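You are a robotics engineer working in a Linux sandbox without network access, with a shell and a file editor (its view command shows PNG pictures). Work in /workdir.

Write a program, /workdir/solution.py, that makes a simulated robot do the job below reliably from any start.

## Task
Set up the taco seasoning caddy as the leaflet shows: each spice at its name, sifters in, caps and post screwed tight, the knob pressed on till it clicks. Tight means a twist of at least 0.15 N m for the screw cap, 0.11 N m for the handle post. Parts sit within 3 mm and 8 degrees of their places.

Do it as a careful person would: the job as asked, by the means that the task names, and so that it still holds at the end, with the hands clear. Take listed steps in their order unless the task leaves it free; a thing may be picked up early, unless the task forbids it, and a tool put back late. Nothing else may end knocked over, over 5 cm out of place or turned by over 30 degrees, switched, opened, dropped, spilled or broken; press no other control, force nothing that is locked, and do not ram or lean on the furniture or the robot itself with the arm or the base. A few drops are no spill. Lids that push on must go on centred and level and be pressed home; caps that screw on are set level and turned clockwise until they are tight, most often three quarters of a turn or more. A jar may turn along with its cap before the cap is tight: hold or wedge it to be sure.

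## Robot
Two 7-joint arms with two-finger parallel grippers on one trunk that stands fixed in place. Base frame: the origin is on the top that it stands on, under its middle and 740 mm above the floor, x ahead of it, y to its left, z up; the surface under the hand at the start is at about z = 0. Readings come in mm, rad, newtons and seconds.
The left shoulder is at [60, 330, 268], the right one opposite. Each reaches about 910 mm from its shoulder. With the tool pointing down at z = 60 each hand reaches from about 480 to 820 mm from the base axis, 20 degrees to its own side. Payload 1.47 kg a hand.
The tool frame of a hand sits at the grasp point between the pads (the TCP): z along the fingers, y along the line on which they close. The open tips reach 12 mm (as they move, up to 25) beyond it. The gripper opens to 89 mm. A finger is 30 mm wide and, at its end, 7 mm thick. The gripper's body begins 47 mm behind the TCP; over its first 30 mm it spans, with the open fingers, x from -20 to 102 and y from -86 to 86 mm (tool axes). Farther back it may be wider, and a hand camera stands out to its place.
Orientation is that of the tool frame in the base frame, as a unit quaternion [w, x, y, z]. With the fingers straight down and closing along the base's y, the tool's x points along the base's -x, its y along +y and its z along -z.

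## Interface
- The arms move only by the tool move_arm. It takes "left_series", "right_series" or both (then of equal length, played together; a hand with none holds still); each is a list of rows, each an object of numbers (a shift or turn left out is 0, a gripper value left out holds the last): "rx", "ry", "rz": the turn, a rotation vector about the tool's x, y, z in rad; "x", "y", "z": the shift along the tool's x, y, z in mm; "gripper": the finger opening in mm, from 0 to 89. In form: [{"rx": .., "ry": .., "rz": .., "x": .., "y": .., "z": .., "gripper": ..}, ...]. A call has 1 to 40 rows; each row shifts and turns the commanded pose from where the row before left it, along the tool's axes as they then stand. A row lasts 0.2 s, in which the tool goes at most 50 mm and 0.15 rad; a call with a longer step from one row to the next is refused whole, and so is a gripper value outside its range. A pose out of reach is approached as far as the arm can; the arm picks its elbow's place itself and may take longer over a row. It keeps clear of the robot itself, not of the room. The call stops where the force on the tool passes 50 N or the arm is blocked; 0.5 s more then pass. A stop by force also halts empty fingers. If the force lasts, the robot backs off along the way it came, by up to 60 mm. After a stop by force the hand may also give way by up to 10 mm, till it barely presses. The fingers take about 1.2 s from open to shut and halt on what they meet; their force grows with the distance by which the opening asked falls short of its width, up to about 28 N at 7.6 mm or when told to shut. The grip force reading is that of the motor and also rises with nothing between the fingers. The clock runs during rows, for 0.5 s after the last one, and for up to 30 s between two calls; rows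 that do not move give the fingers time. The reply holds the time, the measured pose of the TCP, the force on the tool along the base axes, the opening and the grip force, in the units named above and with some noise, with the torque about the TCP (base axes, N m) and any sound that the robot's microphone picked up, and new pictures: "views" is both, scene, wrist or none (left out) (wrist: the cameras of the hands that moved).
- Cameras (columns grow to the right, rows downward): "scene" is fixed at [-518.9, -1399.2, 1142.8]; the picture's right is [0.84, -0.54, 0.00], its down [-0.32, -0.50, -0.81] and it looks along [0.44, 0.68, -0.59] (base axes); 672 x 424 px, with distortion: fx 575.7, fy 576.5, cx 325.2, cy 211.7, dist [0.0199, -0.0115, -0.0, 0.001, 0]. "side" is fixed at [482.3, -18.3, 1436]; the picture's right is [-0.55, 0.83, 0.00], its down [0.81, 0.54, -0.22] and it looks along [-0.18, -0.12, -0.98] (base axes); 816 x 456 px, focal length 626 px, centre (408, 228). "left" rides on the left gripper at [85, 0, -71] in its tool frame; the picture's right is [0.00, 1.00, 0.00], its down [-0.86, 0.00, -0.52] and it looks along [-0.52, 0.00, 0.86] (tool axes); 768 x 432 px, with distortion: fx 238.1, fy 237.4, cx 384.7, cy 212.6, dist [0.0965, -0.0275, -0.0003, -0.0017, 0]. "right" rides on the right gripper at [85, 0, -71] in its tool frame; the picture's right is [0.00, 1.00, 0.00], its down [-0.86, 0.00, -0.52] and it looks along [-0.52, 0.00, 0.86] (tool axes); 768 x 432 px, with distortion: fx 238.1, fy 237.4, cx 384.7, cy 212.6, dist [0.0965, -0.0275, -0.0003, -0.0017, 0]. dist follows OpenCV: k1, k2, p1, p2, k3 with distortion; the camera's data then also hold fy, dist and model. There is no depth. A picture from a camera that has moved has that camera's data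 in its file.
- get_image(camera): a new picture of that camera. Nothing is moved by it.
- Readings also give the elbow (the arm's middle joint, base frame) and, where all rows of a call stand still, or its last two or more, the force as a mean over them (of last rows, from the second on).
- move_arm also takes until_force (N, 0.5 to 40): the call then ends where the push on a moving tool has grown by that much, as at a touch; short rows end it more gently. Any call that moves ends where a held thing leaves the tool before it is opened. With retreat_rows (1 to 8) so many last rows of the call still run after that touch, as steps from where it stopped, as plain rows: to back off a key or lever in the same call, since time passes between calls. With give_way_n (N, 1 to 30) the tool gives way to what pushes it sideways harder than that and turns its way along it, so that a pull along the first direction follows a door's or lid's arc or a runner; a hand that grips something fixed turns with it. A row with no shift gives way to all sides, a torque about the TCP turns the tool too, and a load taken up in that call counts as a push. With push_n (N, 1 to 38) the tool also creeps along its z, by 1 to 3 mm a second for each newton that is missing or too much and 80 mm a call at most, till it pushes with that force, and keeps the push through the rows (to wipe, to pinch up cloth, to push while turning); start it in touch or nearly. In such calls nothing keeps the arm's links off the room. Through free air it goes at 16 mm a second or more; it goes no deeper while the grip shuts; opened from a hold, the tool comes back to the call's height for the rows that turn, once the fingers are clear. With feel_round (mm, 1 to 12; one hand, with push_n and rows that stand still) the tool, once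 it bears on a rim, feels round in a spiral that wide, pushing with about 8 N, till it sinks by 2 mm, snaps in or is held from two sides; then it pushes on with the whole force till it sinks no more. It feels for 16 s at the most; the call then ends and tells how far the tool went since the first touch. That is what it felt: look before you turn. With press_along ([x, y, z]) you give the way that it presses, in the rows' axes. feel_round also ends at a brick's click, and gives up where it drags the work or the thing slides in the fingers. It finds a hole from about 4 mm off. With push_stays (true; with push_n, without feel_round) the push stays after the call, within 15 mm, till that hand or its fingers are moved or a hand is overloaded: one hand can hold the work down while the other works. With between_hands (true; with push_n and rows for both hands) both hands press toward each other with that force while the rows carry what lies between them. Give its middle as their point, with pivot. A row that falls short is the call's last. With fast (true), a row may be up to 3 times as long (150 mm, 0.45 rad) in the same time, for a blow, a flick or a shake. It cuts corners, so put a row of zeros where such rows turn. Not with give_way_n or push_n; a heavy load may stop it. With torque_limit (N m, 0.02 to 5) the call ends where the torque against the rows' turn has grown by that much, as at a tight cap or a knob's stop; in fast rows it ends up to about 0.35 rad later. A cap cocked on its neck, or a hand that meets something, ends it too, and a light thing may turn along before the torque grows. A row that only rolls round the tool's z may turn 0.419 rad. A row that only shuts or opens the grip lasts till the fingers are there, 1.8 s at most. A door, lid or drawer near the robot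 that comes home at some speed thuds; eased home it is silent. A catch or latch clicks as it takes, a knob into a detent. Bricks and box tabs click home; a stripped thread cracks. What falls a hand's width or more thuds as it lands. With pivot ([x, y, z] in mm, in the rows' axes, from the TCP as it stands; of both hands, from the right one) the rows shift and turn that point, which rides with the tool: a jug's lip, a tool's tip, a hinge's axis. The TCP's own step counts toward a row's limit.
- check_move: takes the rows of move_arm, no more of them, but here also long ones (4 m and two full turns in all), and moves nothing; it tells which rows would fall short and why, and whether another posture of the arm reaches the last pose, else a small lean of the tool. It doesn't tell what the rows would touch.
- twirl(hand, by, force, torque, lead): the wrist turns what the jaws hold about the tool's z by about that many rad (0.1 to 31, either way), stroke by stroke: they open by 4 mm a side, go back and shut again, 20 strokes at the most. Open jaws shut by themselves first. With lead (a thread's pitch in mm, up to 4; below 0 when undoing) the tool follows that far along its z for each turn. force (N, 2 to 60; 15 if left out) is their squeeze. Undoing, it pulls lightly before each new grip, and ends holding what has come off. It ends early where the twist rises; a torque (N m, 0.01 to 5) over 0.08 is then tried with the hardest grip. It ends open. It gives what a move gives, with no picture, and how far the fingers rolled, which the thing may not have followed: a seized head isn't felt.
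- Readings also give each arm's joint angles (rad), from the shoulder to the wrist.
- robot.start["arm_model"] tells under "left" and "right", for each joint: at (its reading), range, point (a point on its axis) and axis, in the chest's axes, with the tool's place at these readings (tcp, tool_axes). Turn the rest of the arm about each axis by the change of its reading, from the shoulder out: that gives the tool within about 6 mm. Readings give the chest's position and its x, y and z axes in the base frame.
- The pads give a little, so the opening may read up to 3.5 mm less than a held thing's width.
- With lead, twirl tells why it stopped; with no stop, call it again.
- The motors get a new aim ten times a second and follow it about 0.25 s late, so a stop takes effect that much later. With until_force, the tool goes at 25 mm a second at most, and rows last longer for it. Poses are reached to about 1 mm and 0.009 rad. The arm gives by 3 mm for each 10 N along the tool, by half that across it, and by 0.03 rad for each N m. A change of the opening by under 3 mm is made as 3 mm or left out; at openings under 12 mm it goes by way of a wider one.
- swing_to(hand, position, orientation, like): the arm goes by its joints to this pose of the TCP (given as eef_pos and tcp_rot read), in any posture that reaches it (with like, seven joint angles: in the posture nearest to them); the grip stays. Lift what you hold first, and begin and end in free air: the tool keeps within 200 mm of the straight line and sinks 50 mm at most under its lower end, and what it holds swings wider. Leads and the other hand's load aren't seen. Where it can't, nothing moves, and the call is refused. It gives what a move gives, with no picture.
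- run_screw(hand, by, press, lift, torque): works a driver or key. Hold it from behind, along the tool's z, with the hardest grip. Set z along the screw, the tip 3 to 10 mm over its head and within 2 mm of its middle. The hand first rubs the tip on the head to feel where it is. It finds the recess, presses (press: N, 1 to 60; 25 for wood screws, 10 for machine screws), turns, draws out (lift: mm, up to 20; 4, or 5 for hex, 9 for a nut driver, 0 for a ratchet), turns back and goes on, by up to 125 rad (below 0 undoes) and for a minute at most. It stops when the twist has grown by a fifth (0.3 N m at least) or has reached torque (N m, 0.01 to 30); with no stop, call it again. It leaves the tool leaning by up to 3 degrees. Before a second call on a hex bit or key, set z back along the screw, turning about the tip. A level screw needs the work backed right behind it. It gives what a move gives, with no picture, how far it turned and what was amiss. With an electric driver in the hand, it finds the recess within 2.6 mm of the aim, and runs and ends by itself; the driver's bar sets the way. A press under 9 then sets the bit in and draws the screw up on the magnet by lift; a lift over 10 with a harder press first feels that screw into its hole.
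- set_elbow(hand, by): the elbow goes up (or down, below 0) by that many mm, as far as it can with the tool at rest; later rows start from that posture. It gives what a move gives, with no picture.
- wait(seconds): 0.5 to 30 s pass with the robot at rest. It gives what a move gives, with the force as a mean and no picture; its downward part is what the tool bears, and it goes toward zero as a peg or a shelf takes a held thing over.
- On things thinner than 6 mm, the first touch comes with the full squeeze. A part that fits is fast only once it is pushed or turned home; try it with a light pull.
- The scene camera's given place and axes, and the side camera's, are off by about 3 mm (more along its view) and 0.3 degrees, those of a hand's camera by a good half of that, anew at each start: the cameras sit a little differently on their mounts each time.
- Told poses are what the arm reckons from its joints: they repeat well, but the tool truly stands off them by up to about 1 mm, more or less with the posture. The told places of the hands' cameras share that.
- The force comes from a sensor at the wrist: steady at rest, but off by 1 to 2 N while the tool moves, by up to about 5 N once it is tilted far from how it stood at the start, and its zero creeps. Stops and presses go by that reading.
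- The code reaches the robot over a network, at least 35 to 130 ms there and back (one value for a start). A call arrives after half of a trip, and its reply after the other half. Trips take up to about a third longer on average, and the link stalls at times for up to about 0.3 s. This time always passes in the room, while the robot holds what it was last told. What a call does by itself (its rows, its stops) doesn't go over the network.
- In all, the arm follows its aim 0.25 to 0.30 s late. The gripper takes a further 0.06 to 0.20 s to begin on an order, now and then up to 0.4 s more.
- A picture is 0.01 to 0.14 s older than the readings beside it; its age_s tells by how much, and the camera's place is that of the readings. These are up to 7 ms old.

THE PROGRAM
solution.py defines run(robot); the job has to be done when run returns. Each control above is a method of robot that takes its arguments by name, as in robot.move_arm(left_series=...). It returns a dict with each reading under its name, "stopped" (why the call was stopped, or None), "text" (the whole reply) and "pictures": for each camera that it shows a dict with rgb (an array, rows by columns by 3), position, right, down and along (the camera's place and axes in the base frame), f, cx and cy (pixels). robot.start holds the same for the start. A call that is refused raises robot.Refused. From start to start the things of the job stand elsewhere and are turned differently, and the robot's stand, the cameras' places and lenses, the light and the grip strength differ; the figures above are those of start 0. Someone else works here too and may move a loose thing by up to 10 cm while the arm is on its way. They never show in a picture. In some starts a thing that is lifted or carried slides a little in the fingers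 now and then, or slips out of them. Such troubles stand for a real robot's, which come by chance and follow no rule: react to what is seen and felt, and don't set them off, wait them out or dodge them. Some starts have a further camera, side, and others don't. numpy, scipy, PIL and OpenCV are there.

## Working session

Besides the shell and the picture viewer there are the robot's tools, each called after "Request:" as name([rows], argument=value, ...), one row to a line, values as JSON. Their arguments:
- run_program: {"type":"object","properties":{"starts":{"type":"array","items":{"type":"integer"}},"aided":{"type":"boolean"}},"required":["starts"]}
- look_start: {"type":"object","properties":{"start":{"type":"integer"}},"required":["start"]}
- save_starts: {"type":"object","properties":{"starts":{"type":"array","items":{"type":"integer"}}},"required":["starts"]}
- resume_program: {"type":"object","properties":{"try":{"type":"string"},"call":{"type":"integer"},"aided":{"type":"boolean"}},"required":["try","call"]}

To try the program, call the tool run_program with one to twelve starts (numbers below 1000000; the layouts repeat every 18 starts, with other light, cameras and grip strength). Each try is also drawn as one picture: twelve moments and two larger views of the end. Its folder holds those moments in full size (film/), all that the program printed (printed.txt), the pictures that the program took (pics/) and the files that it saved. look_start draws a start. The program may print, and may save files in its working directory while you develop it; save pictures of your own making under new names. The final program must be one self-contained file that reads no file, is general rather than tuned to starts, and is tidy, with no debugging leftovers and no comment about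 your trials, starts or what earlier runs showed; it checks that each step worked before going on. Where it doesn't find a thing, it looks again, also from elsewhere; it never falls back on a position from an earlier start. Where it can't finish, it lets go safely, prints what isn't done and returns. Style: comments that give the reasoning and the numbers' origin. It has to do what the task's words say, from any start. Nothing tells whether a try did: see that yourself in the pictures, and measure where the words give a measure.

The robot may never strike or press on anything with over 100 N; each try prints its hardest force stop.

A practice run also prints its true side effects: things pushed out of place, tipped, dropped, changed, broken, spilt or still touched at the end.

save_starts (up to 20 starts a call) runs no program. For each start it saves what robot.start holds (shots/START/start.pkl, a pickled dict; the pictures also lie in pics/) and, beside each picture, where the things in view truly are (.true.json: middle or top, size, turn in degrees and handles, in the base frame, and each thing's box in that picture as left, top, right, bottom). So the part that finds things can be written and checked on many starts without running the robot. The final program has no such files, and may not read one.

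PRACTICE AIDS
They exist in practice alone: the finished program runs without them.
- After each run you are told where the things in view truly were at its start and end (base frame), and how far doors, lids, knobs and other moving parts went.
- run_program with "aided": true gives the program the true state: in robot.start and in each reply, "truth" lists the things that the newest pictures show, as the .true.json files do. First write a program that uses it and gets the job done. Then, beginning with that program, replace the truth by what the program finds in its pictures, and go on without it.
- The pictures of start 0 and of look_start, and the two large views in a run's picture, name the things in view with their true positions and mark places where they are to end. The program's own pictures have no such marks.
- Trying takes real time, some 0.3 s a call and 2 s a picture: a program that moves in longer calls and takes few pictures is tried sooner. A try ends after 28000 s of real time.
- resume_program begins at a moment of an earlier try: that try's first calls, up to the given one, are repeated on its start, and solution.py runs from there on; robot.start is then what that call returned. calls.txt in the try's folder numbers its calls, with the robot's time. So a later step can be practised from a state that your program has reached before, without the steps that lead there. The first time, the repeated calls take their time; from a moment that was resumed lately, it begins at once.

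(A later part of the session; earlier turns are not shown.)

```bash
cd /workdir; cat src/30_find.py src/40_arm.py src/50_room.py
```

```text
# ---------------------------------------------------------------- finding things

def learn_wood(camera, shots):
    """The table is the commonest brown thing in a survey; its colour is the reference for all others."""
    r, g, b = np.vstack([s.rgb[::4, ::4][s.clear[::4, ::4]] for s in shots]).T.astype(float)
    brown = (r > g) & (g > b) & (b < 0.6 * r) & (r > 50)
    camera.wood = np.median(np.c_[r, g, b][brown], 0)


def likeness(kind, points, shots, facing=np.zeros(3)):
    """From 0 to 1, how well each set of points (second last axis) has each of the kind's tints.
    Shade mostly moves brightness; a hue scatters the more, the stronger it is."""
    scatter = (0.55, 0.12, 0.3) + np.abs(kind.tints) * (0, 0.2, 0.3)
    total, seen = 0.0, 0.0
    for shot in shots:
        match = np.exp(-0.5 * (((shot.tint(points)[..., None, :] - kind.tints) / scatter) ** 2).sum(-1))
        # Near pictures say more than far ones, and glass mirrors the room when seen at a slant.
        sight = shot.eye - points
        square = np.where(facing.any(-1), np.maximum((unit(sight) * facing).sum(-1) - 0.3, 0), 1)
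        weight = np.isfinite(match) * (square / np.maximum(norm(sight), 150) ** 2)[..., None]
        total, seen = total + (np.nan_to_num(match) * weight).sum(-2), seen + weight.sum(-2)
    return total / (seen + 1e-6)


def attitudes(kind, tilts):
    """The ways a part can rest at these tilts (degrees) on a top at height 0, with its middle over the origin."""
    ways = []
    for angle in tilts:
        if angle % 180:
            yaws = range(0, 360, 10 if kind is POST else 20)
        else:
            yaws = range(0, 90, 15) if kind.square else (0,)
        ways += [about_z(yaw * DEG) @ turn((0, angle * DEG, 0)) for yaw in yaws]
    return np.array([pose(-R @ kind.middle * (1, 1, 0) - UP * (kind.hull @ R[2]).min(), R) for R in ways])


class Part:
    def __init__(self, kind, T):
        self.kind, self.T = kind, T
        self.name = kind.name
        self.rating = self.quality = 0.0

    @property
    def centre(self):
        return apply(self.T, self.kind.middle)

    @property
    def hull(self):
        return apply(self.T, self.kind.hull)

    def tints(self, shots):
        skin = self.kind.skin
        return likeness(self.kind, apply(self.T, skin[:, :3]), shots, skin[:, 3:] @ self.T[:3, :3].T)


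def best_fit(kind, seeds, shots, reaches=(4, 3, 2, 1.5, 1, 1), lean=0.15):
    """Fits the model from each seed and returns the best supported result as a part."""
    spread = (4, 4, 4, lean, lean, 0.15 * kind.square)
    fits = np.array([fit(kind.model, T, shots, spread, reaches, kind.height / 2, T[:3, :3])[0] for T in seeds])
    mean, root = support(kind.model, fits, shots)
    i = np.argmax(mean * root)
    part = Part(kind, fits[i])
    part.quality = mean[i]
    part.rating = mean[i] * root[i] * np.sqrt(part.tints(shots).max())
    return part


def search(kind, places, shots, tilts, most):
    """Looks for parts resting at the given places (x, y, height of the top there). Colour picks the
    places worth trying, the blurred edges rank them, and the best are fitted in full."""
    ways = attitudes(kind, tilts)
    inside = np.c_[circle(kind.radius / 2, 3), [apply(ways[0], kind.middle)[2]] * 3]
    places = places[likeness(kind, places[:, None] + inside, shots).max(-1) > 0.15]
    poses = np.tile(ways, (len(places), 1, 1, 1))
    poses[:, :, :3, 3] += places[:, None]
    poses = poses.reshape(-1, 4, 4)
    if len(poses) > 8000:
        poses = poses[np.argsort(-np.prod(support(kind.model[::7], poses, shots, 1), 0))[:8000]]
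    score = np.prod(support(kind.model, poses, shots, 1), 0)
    centres = poses[:, :3, :3] @ kind.middle + poses[:, :3, 3]
    found = []
    while len(found) < most and (score > 1).any():
        near = norm(centres - centres[score.argmax()]) < max(kind.radius, 17)
        rivals = np.flatnonzero(near)[np.argsort(-score[near])[:5]]
        found.append(best_fit(kind, poses[rivals], shots))
        score[near] = 0
    return found


def overlap(a, b):
    """Whether two finds cannot both be real, because their axes come too near each other."""
    axes = [apply(p.T, p.kind.middle + np.outer(np.linspace(-1, 1, 9), UP) * max(p.kind.height / 2 - p.kind.radius, 0)) for p in (a, b)]
    return norm(axes[0][:, None] - axes[1]).min() < 0.75 * (a.kind.radius + b.kind.radius)


def find(kind, places, shots, known):
    """The parts of a kind that the shots show, best first, apart from known ones."""
    # Standing, lying (a sifter also at 67 degrees, on flange and plug), leaning on something, upside down.
    groups = [(0,), (90, 67) if kind is SIFTER else (90,), (22, 45)] + ([(180, 157, 135)] if kind.flat else [])
    tried = []
    for tilts in groups:
        tried += search(kind, places, shots, tilts, kind.count + 5)
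        found = []
        for part in sorted(tried, key=lambda p: -p.rating):
            if part.rating > 4 and part.quality > kind.clear and not any(overlap(part, o) for o in [*found, *known]):
                found.append(part)
        # A tall part that fits very well as it stands cannot be anything else.
        if not kind.flat and sum(p.quality > 1.7 * kind.clear for p in found) + sum(p.kind is kind for p in known) >= kind.count:
            break
    return found


def name_shakers(found, shots, taken=()):
    """Gives each spice that is still wanted the candidate that suits it best, all taken together."""
    merit = np.array([p.rating * p.tints(shots) / p.tints(shots).max() for p in found]).reshape(-1, len(SPICES))
    merit[:, [spice in taken for spice in SPICES]] = 0
    named = []
    for i, k in zip(*linear_sum_assignment(-np.log(np.maximum(merit, 3)))):
        if merit[i, k] > 3:
            found[i].name = list(SPICES)[k]
            named.append(found[i])
    return named


def flat_poses(xyyaw):
    poses = np.tile(np.eye(4), (len(xyyaw), 1, 1))
    poses[:, :2, 3], poses[:, :3, :3] = xyyaw[:, :2], about_z(xyyaw[:, 2])
    return poses


def find_standing(model, xyyaw, shots):
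    """The best pose of a large thing that stands on the table, and its support."""
    poses = flat_poses(xyyaw)
    best = np.argsort(-np.prod(support(model[::len(model) // 60], poses, shots, 2), 0))[:8]
    fits = np.array([fit(model, T, shots, (8, 8, 0, 0, 0, 0.1), (6, 4, 3, 2, 1))[0] for T in poses[best]])
    mean, root = support(model, fits, shots)
    return fits[np.argmax(mean * root)], mean[np.argmax(mean * root)]


def reads_as(grey, word):
    """How well dark lettering, three pixels to the mm, matches the word in plain bold capitals."""
    font = ImageFont.load_default(60)
    sheet = Image.new('L', (500, 100))
    ImageDraw.Draw(sheet).text((10, 10), word, 255, font, stroke_width=2, stroke_fill=255)
    letters = np.float32(sheet.crop(sheet.getbbox()))

    def strokes(image):
        return cv2.GaussianBlur(image, (0, 0), 1.5) - cv2.GaussianBlur(image, (0, 0), 6)

    # The words fill 46 to 54 mm of the label's 58; a capital is about 0.95 as wide as it is high.
    sizes = [(w, round(w / len(word) / aspect)) for w in range(138, 163, 3) for aspect in (0.8, 0.95)]
    patterns = (np.pad(cv2.resize(letters, size, interpolation=cv2.INTER_AREA), 3) for size in sizes)
    return max(cv2.matchTemplate(-strokes(grey), strokes(p), cv2.TM_CCOEFF_NORMED).max() for p in patterns)


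def read_pockets(caddy, shots):
    """Reads the label on the rim before each pocket. Returns each spice's pocket number, and by
    how much this reading beats the next best one."""
    match = np.zeros((5, 5))
    # The label's middle lies 36 mm out from the pocket's, and the letters' feet point outwards.
    on_label = grid(36 + np.arange(-24, 25) / 3, np.arange(-87, 88) / 3, (0,))
    for k, pocket in enumerate(POCKETS):
        T = caddy @ pocket
        points = apply(T, on_label)
        # The pocket's wall hides the label from a camera on its inner side.
        usable = [s for s in shots if s.sees(s.pixels(points), 50).all()]
        if usable:
            shot = max(usable, key=lambda s: unit(s.eye - points.mean(0)) @ (T[:3, 0] + UP))
            grey = np.float32(sample(shot.rgb, shot.pixels(points)).mean(-1).reshape(49, -1))
            match[:, k] = [reads_as(grey, word) for word in SPICES]
    orders = np.array(list(itertools.permutations(range(5))))
    totals = match[np.arange(5), orders].sum(1)
    second, best = np.argsort(totals)[-2:]
    return dict(zip(SPICES, orders[best])), totals[best] - totals[second]


# ---------------------------------------------------------------- the arms

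class Trouble(Exception):
    """A step did not go as meant; the step above it looks again and tries anew."""


class NoWay(Trouble):
    """A move was not begun."""


class FellShort(Trouble):
    """The robot ended a move early, to keep clear of itself or at the end of its reach."""


DOWN = np.diag([1.0, -1.0, -1.0])       # fingers down, the camera on the side of +x


def pointing(p, yaw, lean=0.0):
    """A tool pose with the camera on the side of that bearing; a positive lean lifts the camera."""
    return pose(p, about_z(yaw) @ DOWN @ turn((0, lean, 0)))


def yaw_of(T):
    """The yaw of a tool pose, whatever its lean."""
    return np.arctan2(T[1, 0] + T[0, 1], T[0, 0] - T[1, 1])


def backed(T, by):
    return T @ pose((0, 0, -by))


class Arm:
    def __init__(self, robot, name, readings):
        self.robot, self.name, self.readings = robot, name, readings
        self.side = 1 if name == 'left' else -1
        self.camera = Camera()
        self.held = None            # (part, its pose in the tool frame)
        self.shut = False           # whether the fingers were last told to shut
        self.heard = ''             # the replies' texts, kept for the sounds in them
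        self.aim = self.tool        # rows count from the commanded pose, so it is kept track of
        model = robot.start['arm_model'][name]
        chest = pose(robot.start['chest position'], np.array(robot.start['chest axes']).T)
        self.rest, self.limits = np.array(model['at']), np.array(model['range'])
        self.points, self.axes = apply(chest, model['point']), unit(np.array(model['axis']) @ chest[:3, :3].T)
        self.rest_tool = chest @ pose(model['tcp'], np.array(model['tool_axes']).T)
        self.base = self.points[0, :2]
        self.sense = np.sign(self.axes[0, 2])       # 1 if a clockwise turn of the hand, seen from above, raises the last joint

    @property
    def tool(self):
        w, x, y, z = self.readings[self.name + '_tcp_rot']
        return pose(self.readings[self.name + '_eef_pos'], Rotation.from_quat((x, y, z, w)).as_matrix())

    @property
    def opening(self):
        return self.readings[self.name + '_gripper_width']

    @property
    def joints(self):
        return np.array(self.readings[self.name + '_joint angles'])

    def forward(self, joints):
        """The tool's pose, and each joint's point and axis."""
        T, points, axes = np.eye(4), [], []
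        for R, point, axis in zip(turn(self.axes * (joints - self.rest)[:, None]), self.points, self.axes):
            points.append(T[:3, :3] @ point + T[:3, 3])
            axes.append(T[:3, :3] @ axis)
            T = T @ pose(point - R @ point, R)
        return T @ self.rest_tool, np.array(points), np.array(axes)

    def solve(self, T, joints=None, roll=2.6):
        """Joint angles for a pose with the elbow straight up, or None if it is not well within reach.
        In rows the arm shifts its elbow and so its last joint by some 0.4 rad, and swings about
        when that joint meets its end at 3.05: hence the limit on the roll."""
        fresh = joints is None
        if fresh:
            heading = bearing(apply(T, (0, 0, -200))[:2] - self.base)
            joints = (self.sense * heading, -0.1, 0, 2, 0, 1.2, self.sense * wrap(heading - yaw_of(T)))
        joints, used = np.array(joints, float), [0, 1, 3, 4, 5, 6]
        for _ in range(25):
            now, points, axes = self.forward(joints)
            error = np.r_[(T[:3, 3] - now[:3, 3]) / 300, turn_vector(T[:3, :3] @ now[:3, :3].T)]
            if np.abs(error).max() < 1e-3:
                break
            J = np.r_[np.cross(axes, now[:3, 3] - points).T / 300, axes.T][:, used]
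            step = J.T @ np.linalg.solve(J @ J.T + 1e-4 * np.eye(6), error)
            joints[used] += step * min(1, 0.5 / np.abs(step).max())
        else:
            return None
        if fresh:
            joints[6] = wrap(joints[6])
        # A goal must leave more to spare than a pose on the way.
        spare = 0.12 if fresh else 0.01
        inside = (joints > self.limits[:, 0] + spare).all() and (joints < self.limits[:, 1] - spare).all()
        # Not stretched out (fourth joint), and the wrist not straight (sixth), where it would whip round.
        bent = joints[3] > 0.6 + spare and joints[5] > 0.17 + spare
        return joints if inside and bent and abs(joints[6]) < roll else None

    def call(self, control, **arguments):
        try:
            reply = getattr(self.robot, control)(**arguments)
        except self.robot.Refused as refusal:
            raise NoWay(f'{control} was refused: {refusal}') from None
        self.readings.update(reply)
        self.heard += reply['text']
        # Fingers that have closed further have lost the part, or hold it only by its neck.
        if self.held and ('left the tool' in (reply['stopped'] or '') or self.opening < self.held[0].kind.width - 4):
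            self.aim, name, self.held = self.tool, self.held[0].name, None
            raise Trouble(f'the {name} slipped in the fingers')
        return reply

    def rows(self, waypoints, step):
        """Straight rows from the commanded pose through the waypoints, within a row's 0.15 rad."""
        rows, now = [], self.aim
        for T in waypoints:
            shift, spin = T[:3, 3] - now[:3, 3], turn_vector(now[:3, :3].T @ T[:3, :3])
            n = int(max(norm(shift) / step, norm(spin) / 0.145)) + 1
            for i in range(n):
                R = now[:3, :3] @ turn(spin * i / n)
                rows.append(dict(zip(('x', 'y', 'z', 'rx', 'ry', 'rz'), (np.r_[R.T @ shift, spin] / n).tolist())))
            now = T
        return rows

    def play(self, rows, **options):
        if 'gripper' in rows[0]:
            self.shut = rows[0]['gripper'] == 0
        return self.call('move_arm', **{self.name + '_series': rows}, **options)

    def move(self, *waypoints, step=35, opening=None):
        """Through free air."""
        rows = self.rows(waypoints, step)
        if opening is not None:
            rows[0]['gripper'] = float(opening)
        for i in range(0, len(rows), 40):
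            reply = self.play(rows[i:i + 40])
            if reply['stopped']:
                self.aim = self.tool
                raise Trouble(reply['stopped'])
            if 'out of reach' in reply['text']:
                break
        self.arrive(waypoints[-1])

    def arrive(self, goal):
        """Poses are reached to 1 mm and 0.009 rad; a greater miss means that the count was off."""
        miss = np.linalg.inv(goal) @ self.tool
        far, turned = norm(miss[:3, 3]), norm(turn_vector(miss[:3, :3]))
        self.aim = goal if far < 1.8 and turned < 0.014 else self.tool
        if far > 12 or turned > 0.1:
            raise FellShort(f'the {self.name} hand fell {far:.0f} mm short')

    def feel(self, shift, force):
        """Goes straight until it has gone all the way or meets that force; tells whether it touched."""
        start, way = self.aim, unit(shift)
        touched = bool(self.play(self.rows([shifted(start, shift)], max(5, norm(shift) / 39)), until_force=force)['stopped'])
        self.aim = shifted(start, way * ((self.tool - start)[:3, 3] @ way) if touched else shift)
        return touched

    def push(self, rows, force, **options):
        """Plays the rows while pressing straight down, however the hand leans."""
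        self.play(rows, push_n=force, press_along=(-self.aim[2, :3]).tolist(), **options)

    def ease(self, force):
        """Takes a push off again. The arm bends under a load, so that the commanded pose runs on by a
        good 0.5 mm for each newton; easing off on the spot brings the two together without dragging."""
        self.push([{}] * (4 + int(force / 6)), 2, give_way_n=1)
        self.aim = self.tool

    def swing(self, T, joints):
        x, y, z, w = Rotation.from_matrix(T[:3, :3]).as_quat().tolist()
        stopped = self.call('swing_to', hand=self.name, position=T[:3, 3].tolist(), orientation=[w, x, y, z],
                            like=joints.tolist())['stopped']
        if stopped:
            self.aim = self.tool
            raise Trouble(stopped)
        self.arrive(T)

    def grip(self, opening):
        self.play([{'gripper': float(opening)}])

    def look(self):
        picture = self.robot.get_image(camera=self.name)['pictures'][self.name]
        return Shot(picture, self.camera, self.tool, self.opening)


# ---------------------------------------------------------------- what is in the way

class Solid:
    """A box whose upright edges are rounded; with radius = half width it is a cylinder."""

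    def __init__(self, T, half_x, half_y, bottom, top, radius=0.0):
        self.inverse = np.linalg.inv(T @ pose((0, 0, (bottom + top) / 2)))
        self.half, self.radius = np.array([half_x, half_y, (top - bottom) / 2]), radius

    def distance(self, points):
        q = np.abs(apply(self.inverse, points)) - self.half
        x, y, z = q[..., 0] + self.radius, q[..., 1] + self.radius, q[..., 2]
        side = np.hypot(np.maximum(x, 0), np.maximum(y, 0)) + np.minimum(np.maximum(x, y), 0) - self.radius
        return np.hypot(np.maximum(side, 0), np.maximum(z, 0)) + np.minimum(np.maximum(side, z), 0)


def cylinder(T, radius, bottom, top):
    return Solid(T, radius, radius, bottom, top, radius)


def solids_of(part):
    if part.kind is SHAKER:
        return [Solid(part.T, 21, 21, 0, 65, 5), cylinder(part.T, 17.3, 60, 82)]
    if part.kind is SIFTER:
        return [cylinder(part.T, 14, 0, 8), cylinder(part.T, 17.2, 7.5, 13.5)]
    return [cylinder(part.T, part.kind.radius, 0, part.kind.height)]


def finger_balls(opening):
    """The fingers as rows of (x, y, z, radius) in the tool frame: 30 wide, 7 thick at the tip, then 12."""
    half, tip, across = opening / 2, finger_reach(opening), np.linspace(-15, 15, 5)
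    finger = np.vstack([grid(across, (half, half + 7), (tip,), (0,)),
                        grid(across, (half, half + 12), tip - np.array([8, 20, 34]), (0,))])
    return np.vstack([finger, finger * (1, -1, 1, 1)])


def body_balls(opening):
    """The rest of the hand, with about 5 mm to spare all round."""
    half, tip = opening / 2, finger_reach(opening)
    links = np.array([(0, half + 18, tip - 50, 16), (0, half + 27, tip - 68, 18), (0, 46 + half / 2, -66, 22)])
    return np.vstack([links, links * (1, -1, 1, 1),
                      grid((-12, 12), (-36, -12, 12, 36), (-72, -100), (29,)),      # housing
                      grid((55, 86), (-8, 8), (-74,), (27,)),                       # camera on its bracket
                      grid((-56,), (-12, 12), (-118, -148), (27,)),                 # box on the wrist
                      grid((0,), (0,), (-140, -190, -240, -280), (55,))])           # wrist


def hand_balls(opening):
    return np.vstack([finger_balls(opening), body_balls(opening)])


def clearance(balls, poses, solids):
    """For each tool pose, the least distance between the balls and the solids (at most 60)."""
    poses = np.reshape(poses, (-1, 4, 4))
    points = balls[:, :3] @ poses[:, :3, :3].transpose(0, 2, 1) + poses[:, None, :3, 3]
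    least = np.full(len(poses), 60.0)
    span = (norm(balls[:, :3]) + balls[:, 3]).max()
    for solid in solids:
        near = solid.distance(poses[:, :3, 3]) < span + least
        if near.any():
            least[near] = np.minimum(least[near], (solid.distance(points[near]) - balls[:, 3]).min(1))
    return least


class Room:
    """Where everything stands, as far as it has been seen."""

    def __init__(self, arms):
        # Each arm's foot, first link and shoulder (which the robot gives a wide berth), and the trunk's pole.
        self.fixed = [cylinder(pose((*arm.base, 0)), *sizes) for arm in arms for sizes in ((64, 0, 14), (52, 0, 330), (80, 200, 350))]
        self.fixed.append(Solid(np.eye(4), 75, 60, 0, 900, 45))
        self.caddy, self.leaflet = None, None
        self.mats, self.parts = {}, []      # the mats go by side: 1 is left, -1 right
        self.pegs = []          # the little peg that the post is parked on
        self.mounted = {}       # part: its pose in the caddy's frame

    def add_leaflet(self, T):
        """The card stands against the wall, under a shelf that comes as far forward as its foot."""
        self.leaflet = T
        face = T @ pose(R=turn((0, -60 * DEG, 0))) @ pose((150, 0, 0))
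        self.fixed += [Solid(face, 150, 211, -150, 2), Solid(T @ pose((395, 0, 0)), 200, 2000, -100, 1500),
                       Solid(T @ pose((200, 0, 0)), 215, 2000, 585, 1500)]

    def move_caddy(self, T):
        self.caddy = T
        for part, local in self.mounted.items():
            part.T = T @ local

    def ground(self):
        """What parts may rest on, and fingertips may come within a millimetre of."""
        solids = [Solid(np.eye(4), 3000, 3000, -500, 0), *self.mats.values()]
        if self.caddy is not None:
            solids.append(cylinder(self.caddy, 115, -50, FLOOR))
        return solids

    def things(self, but=()):
        solids = self.fixed + self.pegs + [s for part in self.parts if part not in but for s in solids_of(part)]
        if self.caddy is not None:
            solids += [Solid(self.caddy @ T, 24.8, 24.8, -5, 16, 6) for T in POCKETS] + [cylinder(self.caddy, 4, 0, 36)]
        return solids

    def height(self, xy):
        """The height of the ground at these places."""
        points = at_height(np.reshape(xy, (-1, 2)), 1.0)
        return np.max([(s.distance(points) < 0) * (s.half[2] - s.inverse[2, 3]) for s in self.ground()[1:]]
                      + [np.zeros(len(points))], 0)

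    def places(self, centre, half_x, half_y, step=5):
        """A grid of places on the ground, less those inside the robot, the leaflet or the wall."""
        xy = grid(np.arange(-half_x, half_x, step), np.arange(-half_y, half_y, step)) + centre[:2]
        places = np.c_[xy, self.height(xy)]
        return places[np.min([s.distance(places + 5 * UP) for s in self.fixed], 0) > 3]

    def perches(self):
        """Places above the caddy's floor where a part may have come to rest: the pockets' walls, the shakers."""
        xy = grid(*[np.arange(-100, 101, 5)] * 2)
        tops = [apply(p.T, at_height(xy[norm(xy) < 21], p.kind.height)) for p in self.mounted]
        return np.vstack([apply(self.caddy, at_height(xy[norm(xy) < 101], FLOOR + 14))] + tops)

    def blinds(self, but=()):
        """The corners of what may hide a part from a camera."""
        hulls = [part.hull for part in self.parts if part not in but]
        return hulls + ([] if self.leaflet is None else [apply(self.leaflet, LEAFLET_HULL)])
```

```bash
cd /workdir; cat src/60_plan.py src/70_look.py
```

```text
# ---------------------------------------------------------------- planning grasps and ways

def approach(kind):
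    """The last stretch to a grasp runs straight along the fingers, from 25 mm or more clear of the part."""
    return max(55, kind.height - kind.pinch + kind.depth + 25)


def spins(kind):
    """The turns about its axis that leave a part the same; for round ones, enough to choose from."""
    return np.arange(0, 360, 90 if kind.square else 15) * DEG


def holds(kind):
    """All ways to hold a part, as (cost, lean against its axis, tool pose in the part's frame).
    The fingers always close across the axis, through a point at the kind's pinch height. That point
    may also lie near a corner of the pads, which lets a leaning hand pinch things close to the table."""
    spots = [(0, kind.depth, 0), (1.5, kind.depth / 2, 0)]
    spots += [(cost, depth, way * shift) for way in (-1, 1) for cost, depth, shift in
              ((2, kind.depth, 8), (3, kind.depth / 2, 9), (5, 1.5, 12.5))]
    ways = []
    for spin, lean in grid(spins(kind), np.arange(-180, 180, 5) * DEG):
        R = pointing((0, 0, 0), spin, lean)[:3, :3]
        for cost, depth, shift in spots:
            ways.append((cost, lean, pose(kind.pinch * UP - R @ (shift, 0, finger_reach(kind.width) - depth), R)))
    return [np.array(column) for column in zip(*ways)]


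def held_balls(part, grasp):
    """The held part's rims and middle, in the tool frame; grasp is the part's pose in that frame."""
    kind = part.kind
    rings = np.vstack([at_height(kind.outline, z) for z in np.linspace(0, kind.height, 2 + int(kind.height / 35))])
    return np.c_[apply(grasp, rings), np.zeros(len(rings))]


def lean_of(grasp):
    """The tool's lean against the axis of the part that it holds."""
    return np.arctan2(grasp[0, 2], -grasp[2, 2])


def tips(kind):
    """The tilts at which a part may be set down. Flat ones settle by themselves from up to 55 degrees."""
    return DEG * np.array((0, 20, 40, 90, 180) if kind.flat else (0, 90))


def can_set(lean, extra=0.0):
    """Close to the table the hand can lean 45 degrees towards its camera and 60 away from it."""
    return (lean > -46 * DEG - extra) & (lean < 61 * DEG + extra)


def can_leave(arm, T, joints, kind):
    """Whether the arm, at T with these joints, can also draw back and go straight up."""
    return all(arm.solve(P, joints, 2.7) is not None for P in (backed(T, approach(kind)), shifted(T, 60 * UP)))


def roll_cost(joints):
    return 3 * max(0, abs(joints[6]) - 1.6) + 10 * max(0, abs(joints[6]) - 2.3)


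def raise_clear(poses, first, last, balls, solids):
    """Sets the heights of a way that runs from one height to another. Tells whether it clears the solids."""
    poses[:, 2, 3] = min(first, last)
    blocked = np.ones(len(poses), bool)
    while blocked.any() and poses[:, 2, 3].max() < 280:
        blocked[blocked] = clearance(balls, poses[blocked], solids) < 10
        poses[blocked, 2, 3] += 8
    # One hump with gentle flanks, widened by a step because the arm cuts corners.
    z = np.r_[first, poses[:, 2, 3], last]
    z = np.maximum(np.maximum(z[:-2], z[2:]), z[1:-1])
    z = (z - 30 * np.abs(np.subtract.outer(np.arange(len(z)), np.arange(len(z))))).max(1)
    poses[:, 2, 3] = np.minimum(np.maximum.accumulate(z), np.maximum.accumulate(z[::-1])[::-1])
    return not blocked.any()


class Planner:
    def __init__(self, room):
        self.room = room
        self.holds = {kind: holds(kind) for kind in KINDS}

    def fits(self, part, T, play, beside=(), gap=0.8):
        """The room that the hand has for coming in to T round the part and shutting, or None.
        It may come close to the ground and to the parts beside; the rest counts as room."""
        width, room = part.kind.width, self.room
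        way = [backed(T, d) for d in (0, 12, 30, approach(part.kind))] + [shifted(T, 25 * UP)]
        close = room.ground() + [s for other in beside for s in solids_of(other)]
        if clearance(hand_balls(width), T, close)[0] < gap:
            return None
        least = clearance(hand_balls(width + play), way, room.things([part, *beside])).min()
        if least < gap + 0.7 or clearance(hand_balls(width + play), way, close).min() < gap:
            return None
        return least

    def settings(self, arm, part, grasp, seats, beside, gap=0.8):
        """The tool poses, best first, that put the held part into one of the seats."""
        rated = []
        for seat in seats:
            T = seat @ np.linalg.inv(grasp)
            least = self.fits(part, T, 8, beside, gap)
            joints = None if least is None else arm.solve(T)
            if joints is not None and can_leave(arm, T, joints, part.kind):
                change = norm(turn_vector(T[:3, :3] @ arm.tool[:3, :3].T))
                cost = 0.5 * change + roll_cost(joints)
                if part.kind is POST and seat[2, 3] > FLOOR:
                    # It must be well into its thread before it is let go: leave the wrist room to turn.
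                    cost = 3 * abs(joints[6] + 2.2 * arm.sense)
                rated.append((cost + max(0, 10 - least), T))
        return [T for _, T in sorted(rated, key=lambda r: r[0])]

    def grasp(self, arm, part, seats, beside, near=None):
        """The best grasp as (tool pose, play of the open fingers, whether it goes straight to a seat), or None.
        If none goes straight, the next best is the one that sets the part on the table most upright."""
        kind, T_part = part.kind, part.T
        if not kind.square:
            # A round part has no front: take the one that makes its y level.
            T_part = T_part @ pose(R=about_z(bearing(T_part[2, :2]) if tilt(T_part) > 0.1 else -bearing(T_part[:, 0])))
        costs, leans, local = self.holds[kind]
        tools = T_part @ local
        slant = np.arccos(np.clip(-tools[:, 2, 2], -1, 1))
        costs = np.where(slant < 62 * DEG, costs + 2 * slant, np.inf)
        if near is not None:
            costs += 3 * np.arccos(np.clip((np.einsum('nij,ij->n', tools[:, :3, :3], near[:3, :3]) - 1) / 2, -1, 1))
        # The cheap test for the ground comes first, for all at once.
        left = np.flatnonzero(np.isfinite(costs))
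        costs[left[clearance(hand_balls(kind.width), tools[left], self.room.ground()) < 0.8]] = np.inf
        under = [p for p in beside if norm(p.centre[:2] - part.centre[:2]) < 30]
        for tip in (None, *tips(kind)):
            ends = leans - np.sign(leans) * (tip or 0)
            # A part that is to be turned over is taken with the fingers closing level.
            usable = np.abs(leans) < kind.lean + 0.01 if tip is None else can_set(ends) & (np.abs(tools[:, 2, 1]) < 0.2)

            @functools.cache
            def leads_on(i):
                grasp = np.linalg.inv(local[i])
                if tip is None:
                    return bool(self.settings(arm, part, grasp, seats[::len(seats) // 4], beside))
                return next(self.put_downs(arm, part, grasp, [tip]), None) is not None

            # Where a hold leads does not depend on its spin round the part.
            per_spin = len(leans) // len(spins(kind))
            best = self.cheapest(arm, part, tools, np.where(usable, costs + 8 * np.abs(ends), np.inf), under,
                                 lambda i: leads_on(i % per_spin))
            if best:
                return *best, tip is None
        return None

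    def cheapest(self, arm, part, tools, costs, under, will_do):
        """Of these tool poses, the cheapest that the hand can get to and lift from, and the fingers' play."""
        best, best_cost, reach = None, np.inf, {}
        for i in np.argsort(costs):
            if costs[i] >= best_cost:
                break
            T, key = tools[i], tools[i, :3, :3].tobytes()
            if key not in reach:
                reach[key] = arm.solve(T)
            if reach[key] is None or clearance(body_balls(part.kind.width), T, solids_of(part))[0] < -3:
                continue
            rooms = [(self.fits(part, T, play, under), play) for play in (14, 8)]
            rated = [(0.7 * max(0, 10 - least) + 0.5 * (14 - play), play) for least, play in rooms if least is not None]
            cost = costs[i] + min(rated)[0] + roll_cost(reach[key]) if rated else np.inf
            if cost < best_cost and can_leave(arm, T, reach[key], part.kind) and will_do(i):
                best, best_cost = (T, min(rated)[1]), cost
        return best

    def free_spots(self, arm, part):
        """Level places with room all round, the best first. They are on the arm's mat or behind it,
        and well in from its outer edge, since the table beyond may be in use or at an end."""
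        mat = np.linalg.inv(self.room.mats[arm.side].inverse)[:2, 3]
        places = self.room.places(mat + (90, -30 * arm.side), 191, 101, 20)
        ring = circle(part.kind.radius + max(12, part.kind.height / 2))
        level = np.ptp(self.room.height(places[:, None, :2] + ring).reshape(len(places), -1), axis=1) == 0
        space = np.min([s.distance(places + 10 * UP) for s in self.room.things([part])], 0)
        # The hand can lean the most, both ways, at about 500 mm from the arm's foot.
        merit = np.minimum(space, 110) - 0.4 * np.abs(norm(places[:, :2] - arm.base) - 500)
        merit[~level | (space < norm(ring[0]) + 5)] = -np.inf
        spots = []
        while len(spots) < 6 and np.isfinite(merit).any():
            spots.append(places[merit.argmax()])
            merit[norm(places - spots[-1]) < 55] = -np.inf
        return spots

    def put_downs(self, arm, part, grasp, tilts):
        """Yields tool poses that set the part on the table, at each of these tilts in turn."""
        kind, lean = part.kind, lean_of(grasp)
        for tip in tilts:
            slant = lean - np.sign(lean or 1) * tip
            R = pointing((0, 0, 0), 0, slant)[:3, :3] @ grasp[:3, :3]
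            rest = pose(-R @ kind.middle * (1, 1, 0) - UP * (kind.hull @ R[2]).min(), R)
            # A flat part may be let go a few mm up, if the corners of the fingers reach the table first.
            short = 1 - clearance(hand_balls(kind.width), rest @ np.linalg.inv(grasp), self.room.ground()[:1])[0]
            if can_set(slant, 4 * DEG) and short < (10 if kind.flat else 2):
                for spot in self.free_spots(arm, part):
                    rests = [pose(spot + max(0, short) * UP, about_z(yaw * DEG)) @ rest for yaw in range(0, 360, 20)]
                    for T in self.settings(arm, part, grasp, rests, (), gap=0):
                        if tip == 0 or kind.flat or self.could_right(arm, part, T @ grasp):
                            yield T

    def could_right(self, arm, part, T):
        """Whether a part that lay at T could be taken with the hand leaning 35 degrees over its top."""
        kind = part.kind
        tool = backed(pointing(apply(T, kind.pinch * UP), bearing(T[:, 2]), -35 * DEG), finger_reach(kind.width) - kind.depth)
        way = [tool, backed(tool, approach(kind))]
        return arm.solve(tool, roll=2) is not None and clearance(hand_balls(kind.width + 14), way, self.room.things([part])).min() > 15

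    def shove(self, arm, part):
        """For a part that is too hemmed in to grasp: a pose of the shut fingers behind it and a stroke
        that pushes it into the open, or None."""
        room, hull, fingers = self.room, part.hull, hand_balls(0)
        things, ground, body = room.things([part]), room.ground(), held_balls(part, part.T)
        rated = []
        for way in at_height(circle(1, 24), 0):
            slides = [pose(way * d + 3 * UP) for d in (0, 15, 30, 45, 60)]
            space = clearance(body, slides, things + ground[-1:])
            if space.min() > min(space[0], 2) - 2 and clearance(body, slides, ground).min() > -1:
                rated.append((min(space[-1], 45) - 0.05 * abs(norm(part.centre[:2] + 60 * way[:2] - arm.base) - 450), way))
        for _, way in sorted(rated, key=lambda r: -r[0]):
            behind = part.centre + way * (((hull - part.centre) @ way).min() - 21)
            # Low down, so as not to topple it; with the fingers' edges first, which stand square.
            for height, yaw, lean in grid(hull[:, 2].min() + np.array([4, 10, 18]), (0, 180, 90, 270), (0, 25, -25)):
                T = backed(pointing((*behind[:2], height), bearing(way) + yaw * DEG, lean * DEG), finger_reach(0))
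                coming, going = [backed(T, d) for d in (0, 15, 40, 80)], [shifted(T, way * d) for d in (25, 50, 70)]
                if height < hull[:, 2].max() - 3 and clearance(fingers, coming, solids_of(part)).min() > 1 \
                        and clearance(fingers, coming + going, things + ground).min() > 1.5 \
                        and all(arm.solve(P) is not None for P in (T, coming[-1], going[-1])):
                    return T, 70 * way
        return None

    def route(self, arm, goal, balls, solids):
        """Waypoints from the arm's pose to the goal that keep 10 mm clear of everything, or None.
        The way is as low as it can be, and goes round the caddy rather than over it, so that a part
        that slips does not fall far, nor in among the shakers."""
        start = arm.tool
        a, b = start[:2, 3], goal[:2, 3]
        first = arm.solve(start, arm.joints * (1, 1, 0, 1, 1, 1, 1), roll=3.0)
        last = arm.solve(goal, roll=3.0)
        if first is None or last is None:
            return None
        # Of the two ways to turn round, the one that the last joint's range allows.
        M = goal[:3, :3] @ start[:3, :3].T
        short = np.arctan2(M[1, 0] - M[0, 1], M[0, 0] + M[1, 1])
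        needed = arm.sense * (last[0] - first[0] - last[6] + first[6])
        yaw = short + 2 * np.pi * round((needed - short) / (2 * np.pi))
        rest = turn_vector(start[:3, :3].T @ about_z(-yaw) @ goal[:3, :3])
        vias = [(a + b) / 2]
        if norm(b - a) > 120:
            vias += [v for v in np.vstack([circle(165, 10, self.room.caddy[:2, 3]), circle(90, 6, vias[0])])
                     if norm(v - a) + norm(v - b) < 1.6 * norm(b - a)]
        # The hand changes its lean evenly on the way, or else, where the arm cannot follow that, late or early.
        for begin, end in ((0, 1), (0.5, 1), (0, 0.5)):
            ways = []
            for via in vias:
                legs = np.cumsum([0, norm(via - a) + 1e-3, norm(b - via) + 1e-3])
                t = np.linspace(0, 1, int(max(legs[2] / 20, (abs(yaw) + norm(rest) / (end - begin)) / 0.13)) + 2)
                poses = np.tile(np.eye(4), (len(t), 1, 1))
                poses[:, :3, :3] = about_z(t * yaw) @ start[:3, :3] @ turn(np.outer(np.interp(t, (begin, end), (0, 1)), rest))
                for k in (0, 1):
                    poses[:, k, 3] = np.interp(t * legs[2], legs, (a[k], via[k], b[k]))
                if raise_clear(poses, start[2, 3], goal[2, 3], balls, solids):
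                    over = norm(poses[:, :2, 3] - self.room.caddy[:2, 3]) < 60
                    ways.append((legs[2] * np.mean(30 + poses[:, 2, 3] - poses[:, 2, 3].min() + 200 * over), poses))
            for _, poses in sorted(ways, key=lambda w: w[0]):
                joints = first
                for T in poses[1::2]:
                    joints = None if joints is None else arm.solve(T, joints, roll=max(2.7, abs(first[6]) + 0.1))
                if joints is not None:
                    return [*poses, goal]
        return None


# ---------------------------------------------------------------- getting about and looking

SAFE = 195              # with the TCP this high, the empty hand passes over the post on its peg
CAMERA = (85, 0, -71)   # in the tool frame; it looks 31 degrees off the fingers


class Scout:
    """Moves the empty hands about, and keeps the room up to date from what they see."""

    def __init__(self, room):
        self.room = room
        self.doubts = []        # finds at which a pick came to nothing

    def is_free(self, poses, margin):
        return clearance(hand_balls(70), poses, self.room.things()).min() > margin

    def lifted(self, arm, T, joints=None):
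        """T at a height to travel at; if it has to be, drawn towards the middle of the arm's reach and set upright."""
        middle = arm.base + 380 * unit(T[:2, 3] - arm.base)
        lean = turn_vector((np.linalg.inv(T) @ pointing(T[:3, 3], yaw_of(T)))[:3, :3])
        for righted, share, height in grid((0, 0.5, 1), np.linspace(0, 1, 9), (SAFE, SAFE + 35)):
            high = shifted(T, np.r_[share * (middle - T[:2, 3]), max(0, height - T[2, 3])]) @ pose(R=turn(righted * lean))
            if self.is_free([high], 14) and arm.solve(high, joints, np.pi) is not None:
                return high
        raise NoWay(f'the {arm.name} hand cannot get above {T[:2, 3].round()}')

    def legs(self, arm, start, end, splits=3):
        """Joint angles to swing through, or None. A swing that would bulge into something is cut in two."""
        path = np.array([arm.forward(joints)[0] for joints in np.linspace(start, end, 25)])
        if path[:, 2, 3].min() > SAFE - 25 and self.is_free(path[1:-1], 10):
            return [end]
        for rise in (0, 40) if splits else ():
            middle = pose((path[0, :3, 3] + path[-1, :3, 3]) / 2 + rise * UP, path[12, :3, :3])
            joints = arm.solve(middle, (start + end) / 2, np.pi)
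            if joints is not None and self.is_free([middle], 14):
                halves = [self.legs(arm, a, b, splits - 1) for a, b in ((start, joints), (joints, end))]
                if all(halves):
                    return halves[0] + halves[1]
        return None

    def travel(self, arm, goal):
        """Goes by the joints, which also brings the elbow back to the top; up and over if need be."""
        over, end = goal, arm.solve(goal, roll=np.pi)
        legs = end is not None and self.legs(arm, arm.joints, end, 0)
        if not legs:
            up, over = self.lifted(arm, arm.aim, arm.joints), self.lifted(arm, goal)
            if not np.allclose(up, arm.aim):
                arm.move(up)
            legs = self.legs(arm, arm.joints, arm.solve(over, roll=np.pi))
        if not legs:
            raise NoWay(f'there is no free way for the {arm.name} hand')
        for joints in legs:
            arm.swing(over if joints is legs[-1] else arm.forward(joints)[0], joints)
        if not np.allclose(over, goal):
            arm.move(goal)

    def park(self, arm):
        self.travel(arm, pointing((300, arm.side * 580, 240), arm.side * 30 * DEG))

    def visit(self, arm, poses, most=9):
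        """A picture from each of the poses that can be got to."""
        shots = []
        for T in poses:
            if len(shots) < most and arm.solve(T, roll=2.7) is not None and self.is_free([T], 12):
                try:
                    self.travel(arm, T)
                except NoWay:
                    continue
                shots.append(arm.look())
        return shots

    def scan(self, arm, x=340):
        """Straight down from 310 mm, where a picture takes in 1000 by 550 mm, along the arm's side."""
        T = pointing((0, 0, 0), -arm.side * 90 * DEG, 31 * DEG)
        return self.visit(arm, [shifted(T, (x, arm.side * y, 310) - apply(T, CAMERA)) for y in (590, 440, 290, 140, -10)])

    def views(self, arm, point, angles=(-55, 55), most=4):
        """Close pictures of a point from several sides; the angles count from the side away from the arm."""
        away = point[:2] - arm.base
        # Near its own foot and at the end of its reach, the hand has to stand off and look across.
        over = np.r_[arm.base + np.clip(norm(away), 260, 640) * unit(away), max(175, point[2] + 85)]
        yaws = bearing(away) + DEG * np.array(angles)
        return self.visit(arm, [pointing(over + about_z(yaw)[:, 0] * 25, yaw) for yaw in yaws], most)

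    def calibrate(self, arm):
        """Seen from four sides, the caddy must stay in one place: that shows how the camera really sits."""
        shots = self.views(arm, self.room.caddy[:3, 3], (-135, -45, 45, 135))
        T, arm.camera.mount = fit(CADDY, self.room.caddy, shots, (3, 3, 0, 0, 0, 0.03, 1.7, 1.7, 3, 0.004, 0.004, 0.004),
                                  (5, 4, 3, 2, 1.5, 1, 1, 1))
        self.room.move_caddy(T)
        return shots

    def find_furniture(self, shots):
        """The caddy, the leaflet behind it, and a mat on each side."""
        room = self.room
        T, quality = find_standing(CADDY, grid(np.arange(180, 560, 9), np.arange(-400, 400, 9), np.arange(0, 72, 9) * DEG), shots)
        if quality < 0.2:
            raise Trouble('the caddy is not to be seen')
        room.move_caddy(T)
        room.add_leaflet(find_standing(LEAFLET, grid(np.arange(400, 680, 8), np.arange(-400, 400, 8),
                                                     np.arange(-20, 21, 4) * DEG), shots)[0])
        for side, halves in zip((1, -1), MATS):
            near = grid(np.arange(-64, 65, 8) + T[0, 3], side * np.arange(200, 360, 8) + T[1, 3], np.arange(-20, 21, 4) * DEG)
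            mat, quality = find_standing(marking(oblong(*halves, 12, 2), MAT, 0, spacing=15), near, shots)
            room.mats[side] = Solid(mat, *halves, -50, MAT, 12)

    def follow_caddy(self, shots):
        """The caddy stands loose and creeps under the work. Tells whether it is still about there."""
        for shot in shots:
            shot.hide(self.room.blinds())
        T = fit(CADDY, self.room.caddy, shots, (2, 2, 0, 0, 0, 0.025))[0]
        seen = support(CADDY, T[None], shots)[0][0] > 0.25
        if seen:
            self.room.move_caddy(T)
        return seen

    def refind_caddy(self, shots):
        """Searches 130 mm and 36 degrees round its last pose; a turn of 72 would confuse the pockets."""
        if not self.follow_caddy(shots):
            T = self.room.caddy
            for shot in shots:
                shot.hide([])
            T, quality = find_standing(CADDY, grid(*[np.arange(-130, 131, 6)] * 2, np.arange(-33, 34, 6) * DEG)
                                       + (*T[:2, 3], bearing(T[:, 0])), shots)
            if quality > 0.15:
                self.room.move_caddy(T)
                self.follow_caddy(shots)

    def take_stock(self, shots, kinds, sides):
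        """Finds the loose parts of these kinds afresh, on the left (1) or right (-1) of the table or both."""
        room = self.room

        def within(points):
            return np.any([side * (points[..., 1] - room.caddy[1, 3]) > -150 for side in sides], 0)

        room.parts = [p for p in room.parts if p.kind not in kinds or p in room.mounted or not within(p.centre)]
        for shot in shots:
            shot.hide(room.blinds())
        places = room.places(np.array([380, 0]), 320, 760)
        places = np.vstack([places[within(places)], room.perches()])
        for kind in kinds:
            known = [p for p in room.parts if p.kind is kind or p in room.mounted]
            taken = [p.name for p in known if p.kind is kind]
            found = find(kind, places, shots, known) if len(taken) < kind.count else []
            for part in found:
                # A fallen part is the rarer thing, and so is more often a label or a shadow that looks like one.
                part.rating /= 1 + 0.4 * (tilt(part.T) > 0.8) + sum(overlap(part, d) for d in self.doubts if d.kind is kind)
            found.sort(key=lambda p: -p.rating)
            room.parts += name_shakers(found, shots, taken) if kind is SHAKER else found[:kind.count - len(taken)]

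    def refit(self, part, shots):
        """Corrects a part's pose from close pictures; the last of them must still show it there."""
        kind, room = part.kind, self.room
        for shot in shots:
            shot.hide(room.blinds([part]))
        # Glass shows edges within edges, so a shaker's fit may stick: it is begun from several places.
        offsets = np.vstack([np.zeros(2), circle(3, 6 if kind is SHAKER else 3)])
        found = best_fit(kind, [shifted(part.T, (x, y, 0)) for x, y in offsets], shots, (6, 4, 3, 2, 1.5, 1, 1))
        # From so near, a part has a support of 0.3 to 0.7, and its empty place less than 0.2.
        if min(found.quality, support(kind.model, found.T[None], shots[-1:])[0][0]) < 0.22:
            raise Trouble(f'the {part.name} is not where it was seen')
        part.T, part.quality = self.settled(kind, found.T), found.quality

    def settled(self, kind, T):
        """Takes the small errors of tilt and height out of the pose of a part that rests on level ground."""
        up, k = T[2, :3], np.abs(T[2, :3]).argmax()
        face = np.eye(3)[k] * np.sign(up[k]) if kind.square or k == 2 else unit(up * (1, 1, 0))
        # One end may be up on a mat; a tilt of less than half that is an error of the fit.
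        if norm(np.cross(face, up)) * (kind.width if k == 2 else max(kind.width, kind.height)) > MAT / 2:
            return T
        R = T[:3, :3] @ turn(np.cross(face, up))
        T = pose(apply(T, kind.middle) - R @ kind.middle, R)
        hull = apply(T, kind.hull)
        gaps = self.room.height(hull[:, :2]) - hull[:, 2].min()
        gap = gaps[np.abs(gaps).argmin()]
        return shifted(T, gap * UP) if abs(gap) < MAT / 2 else T
```

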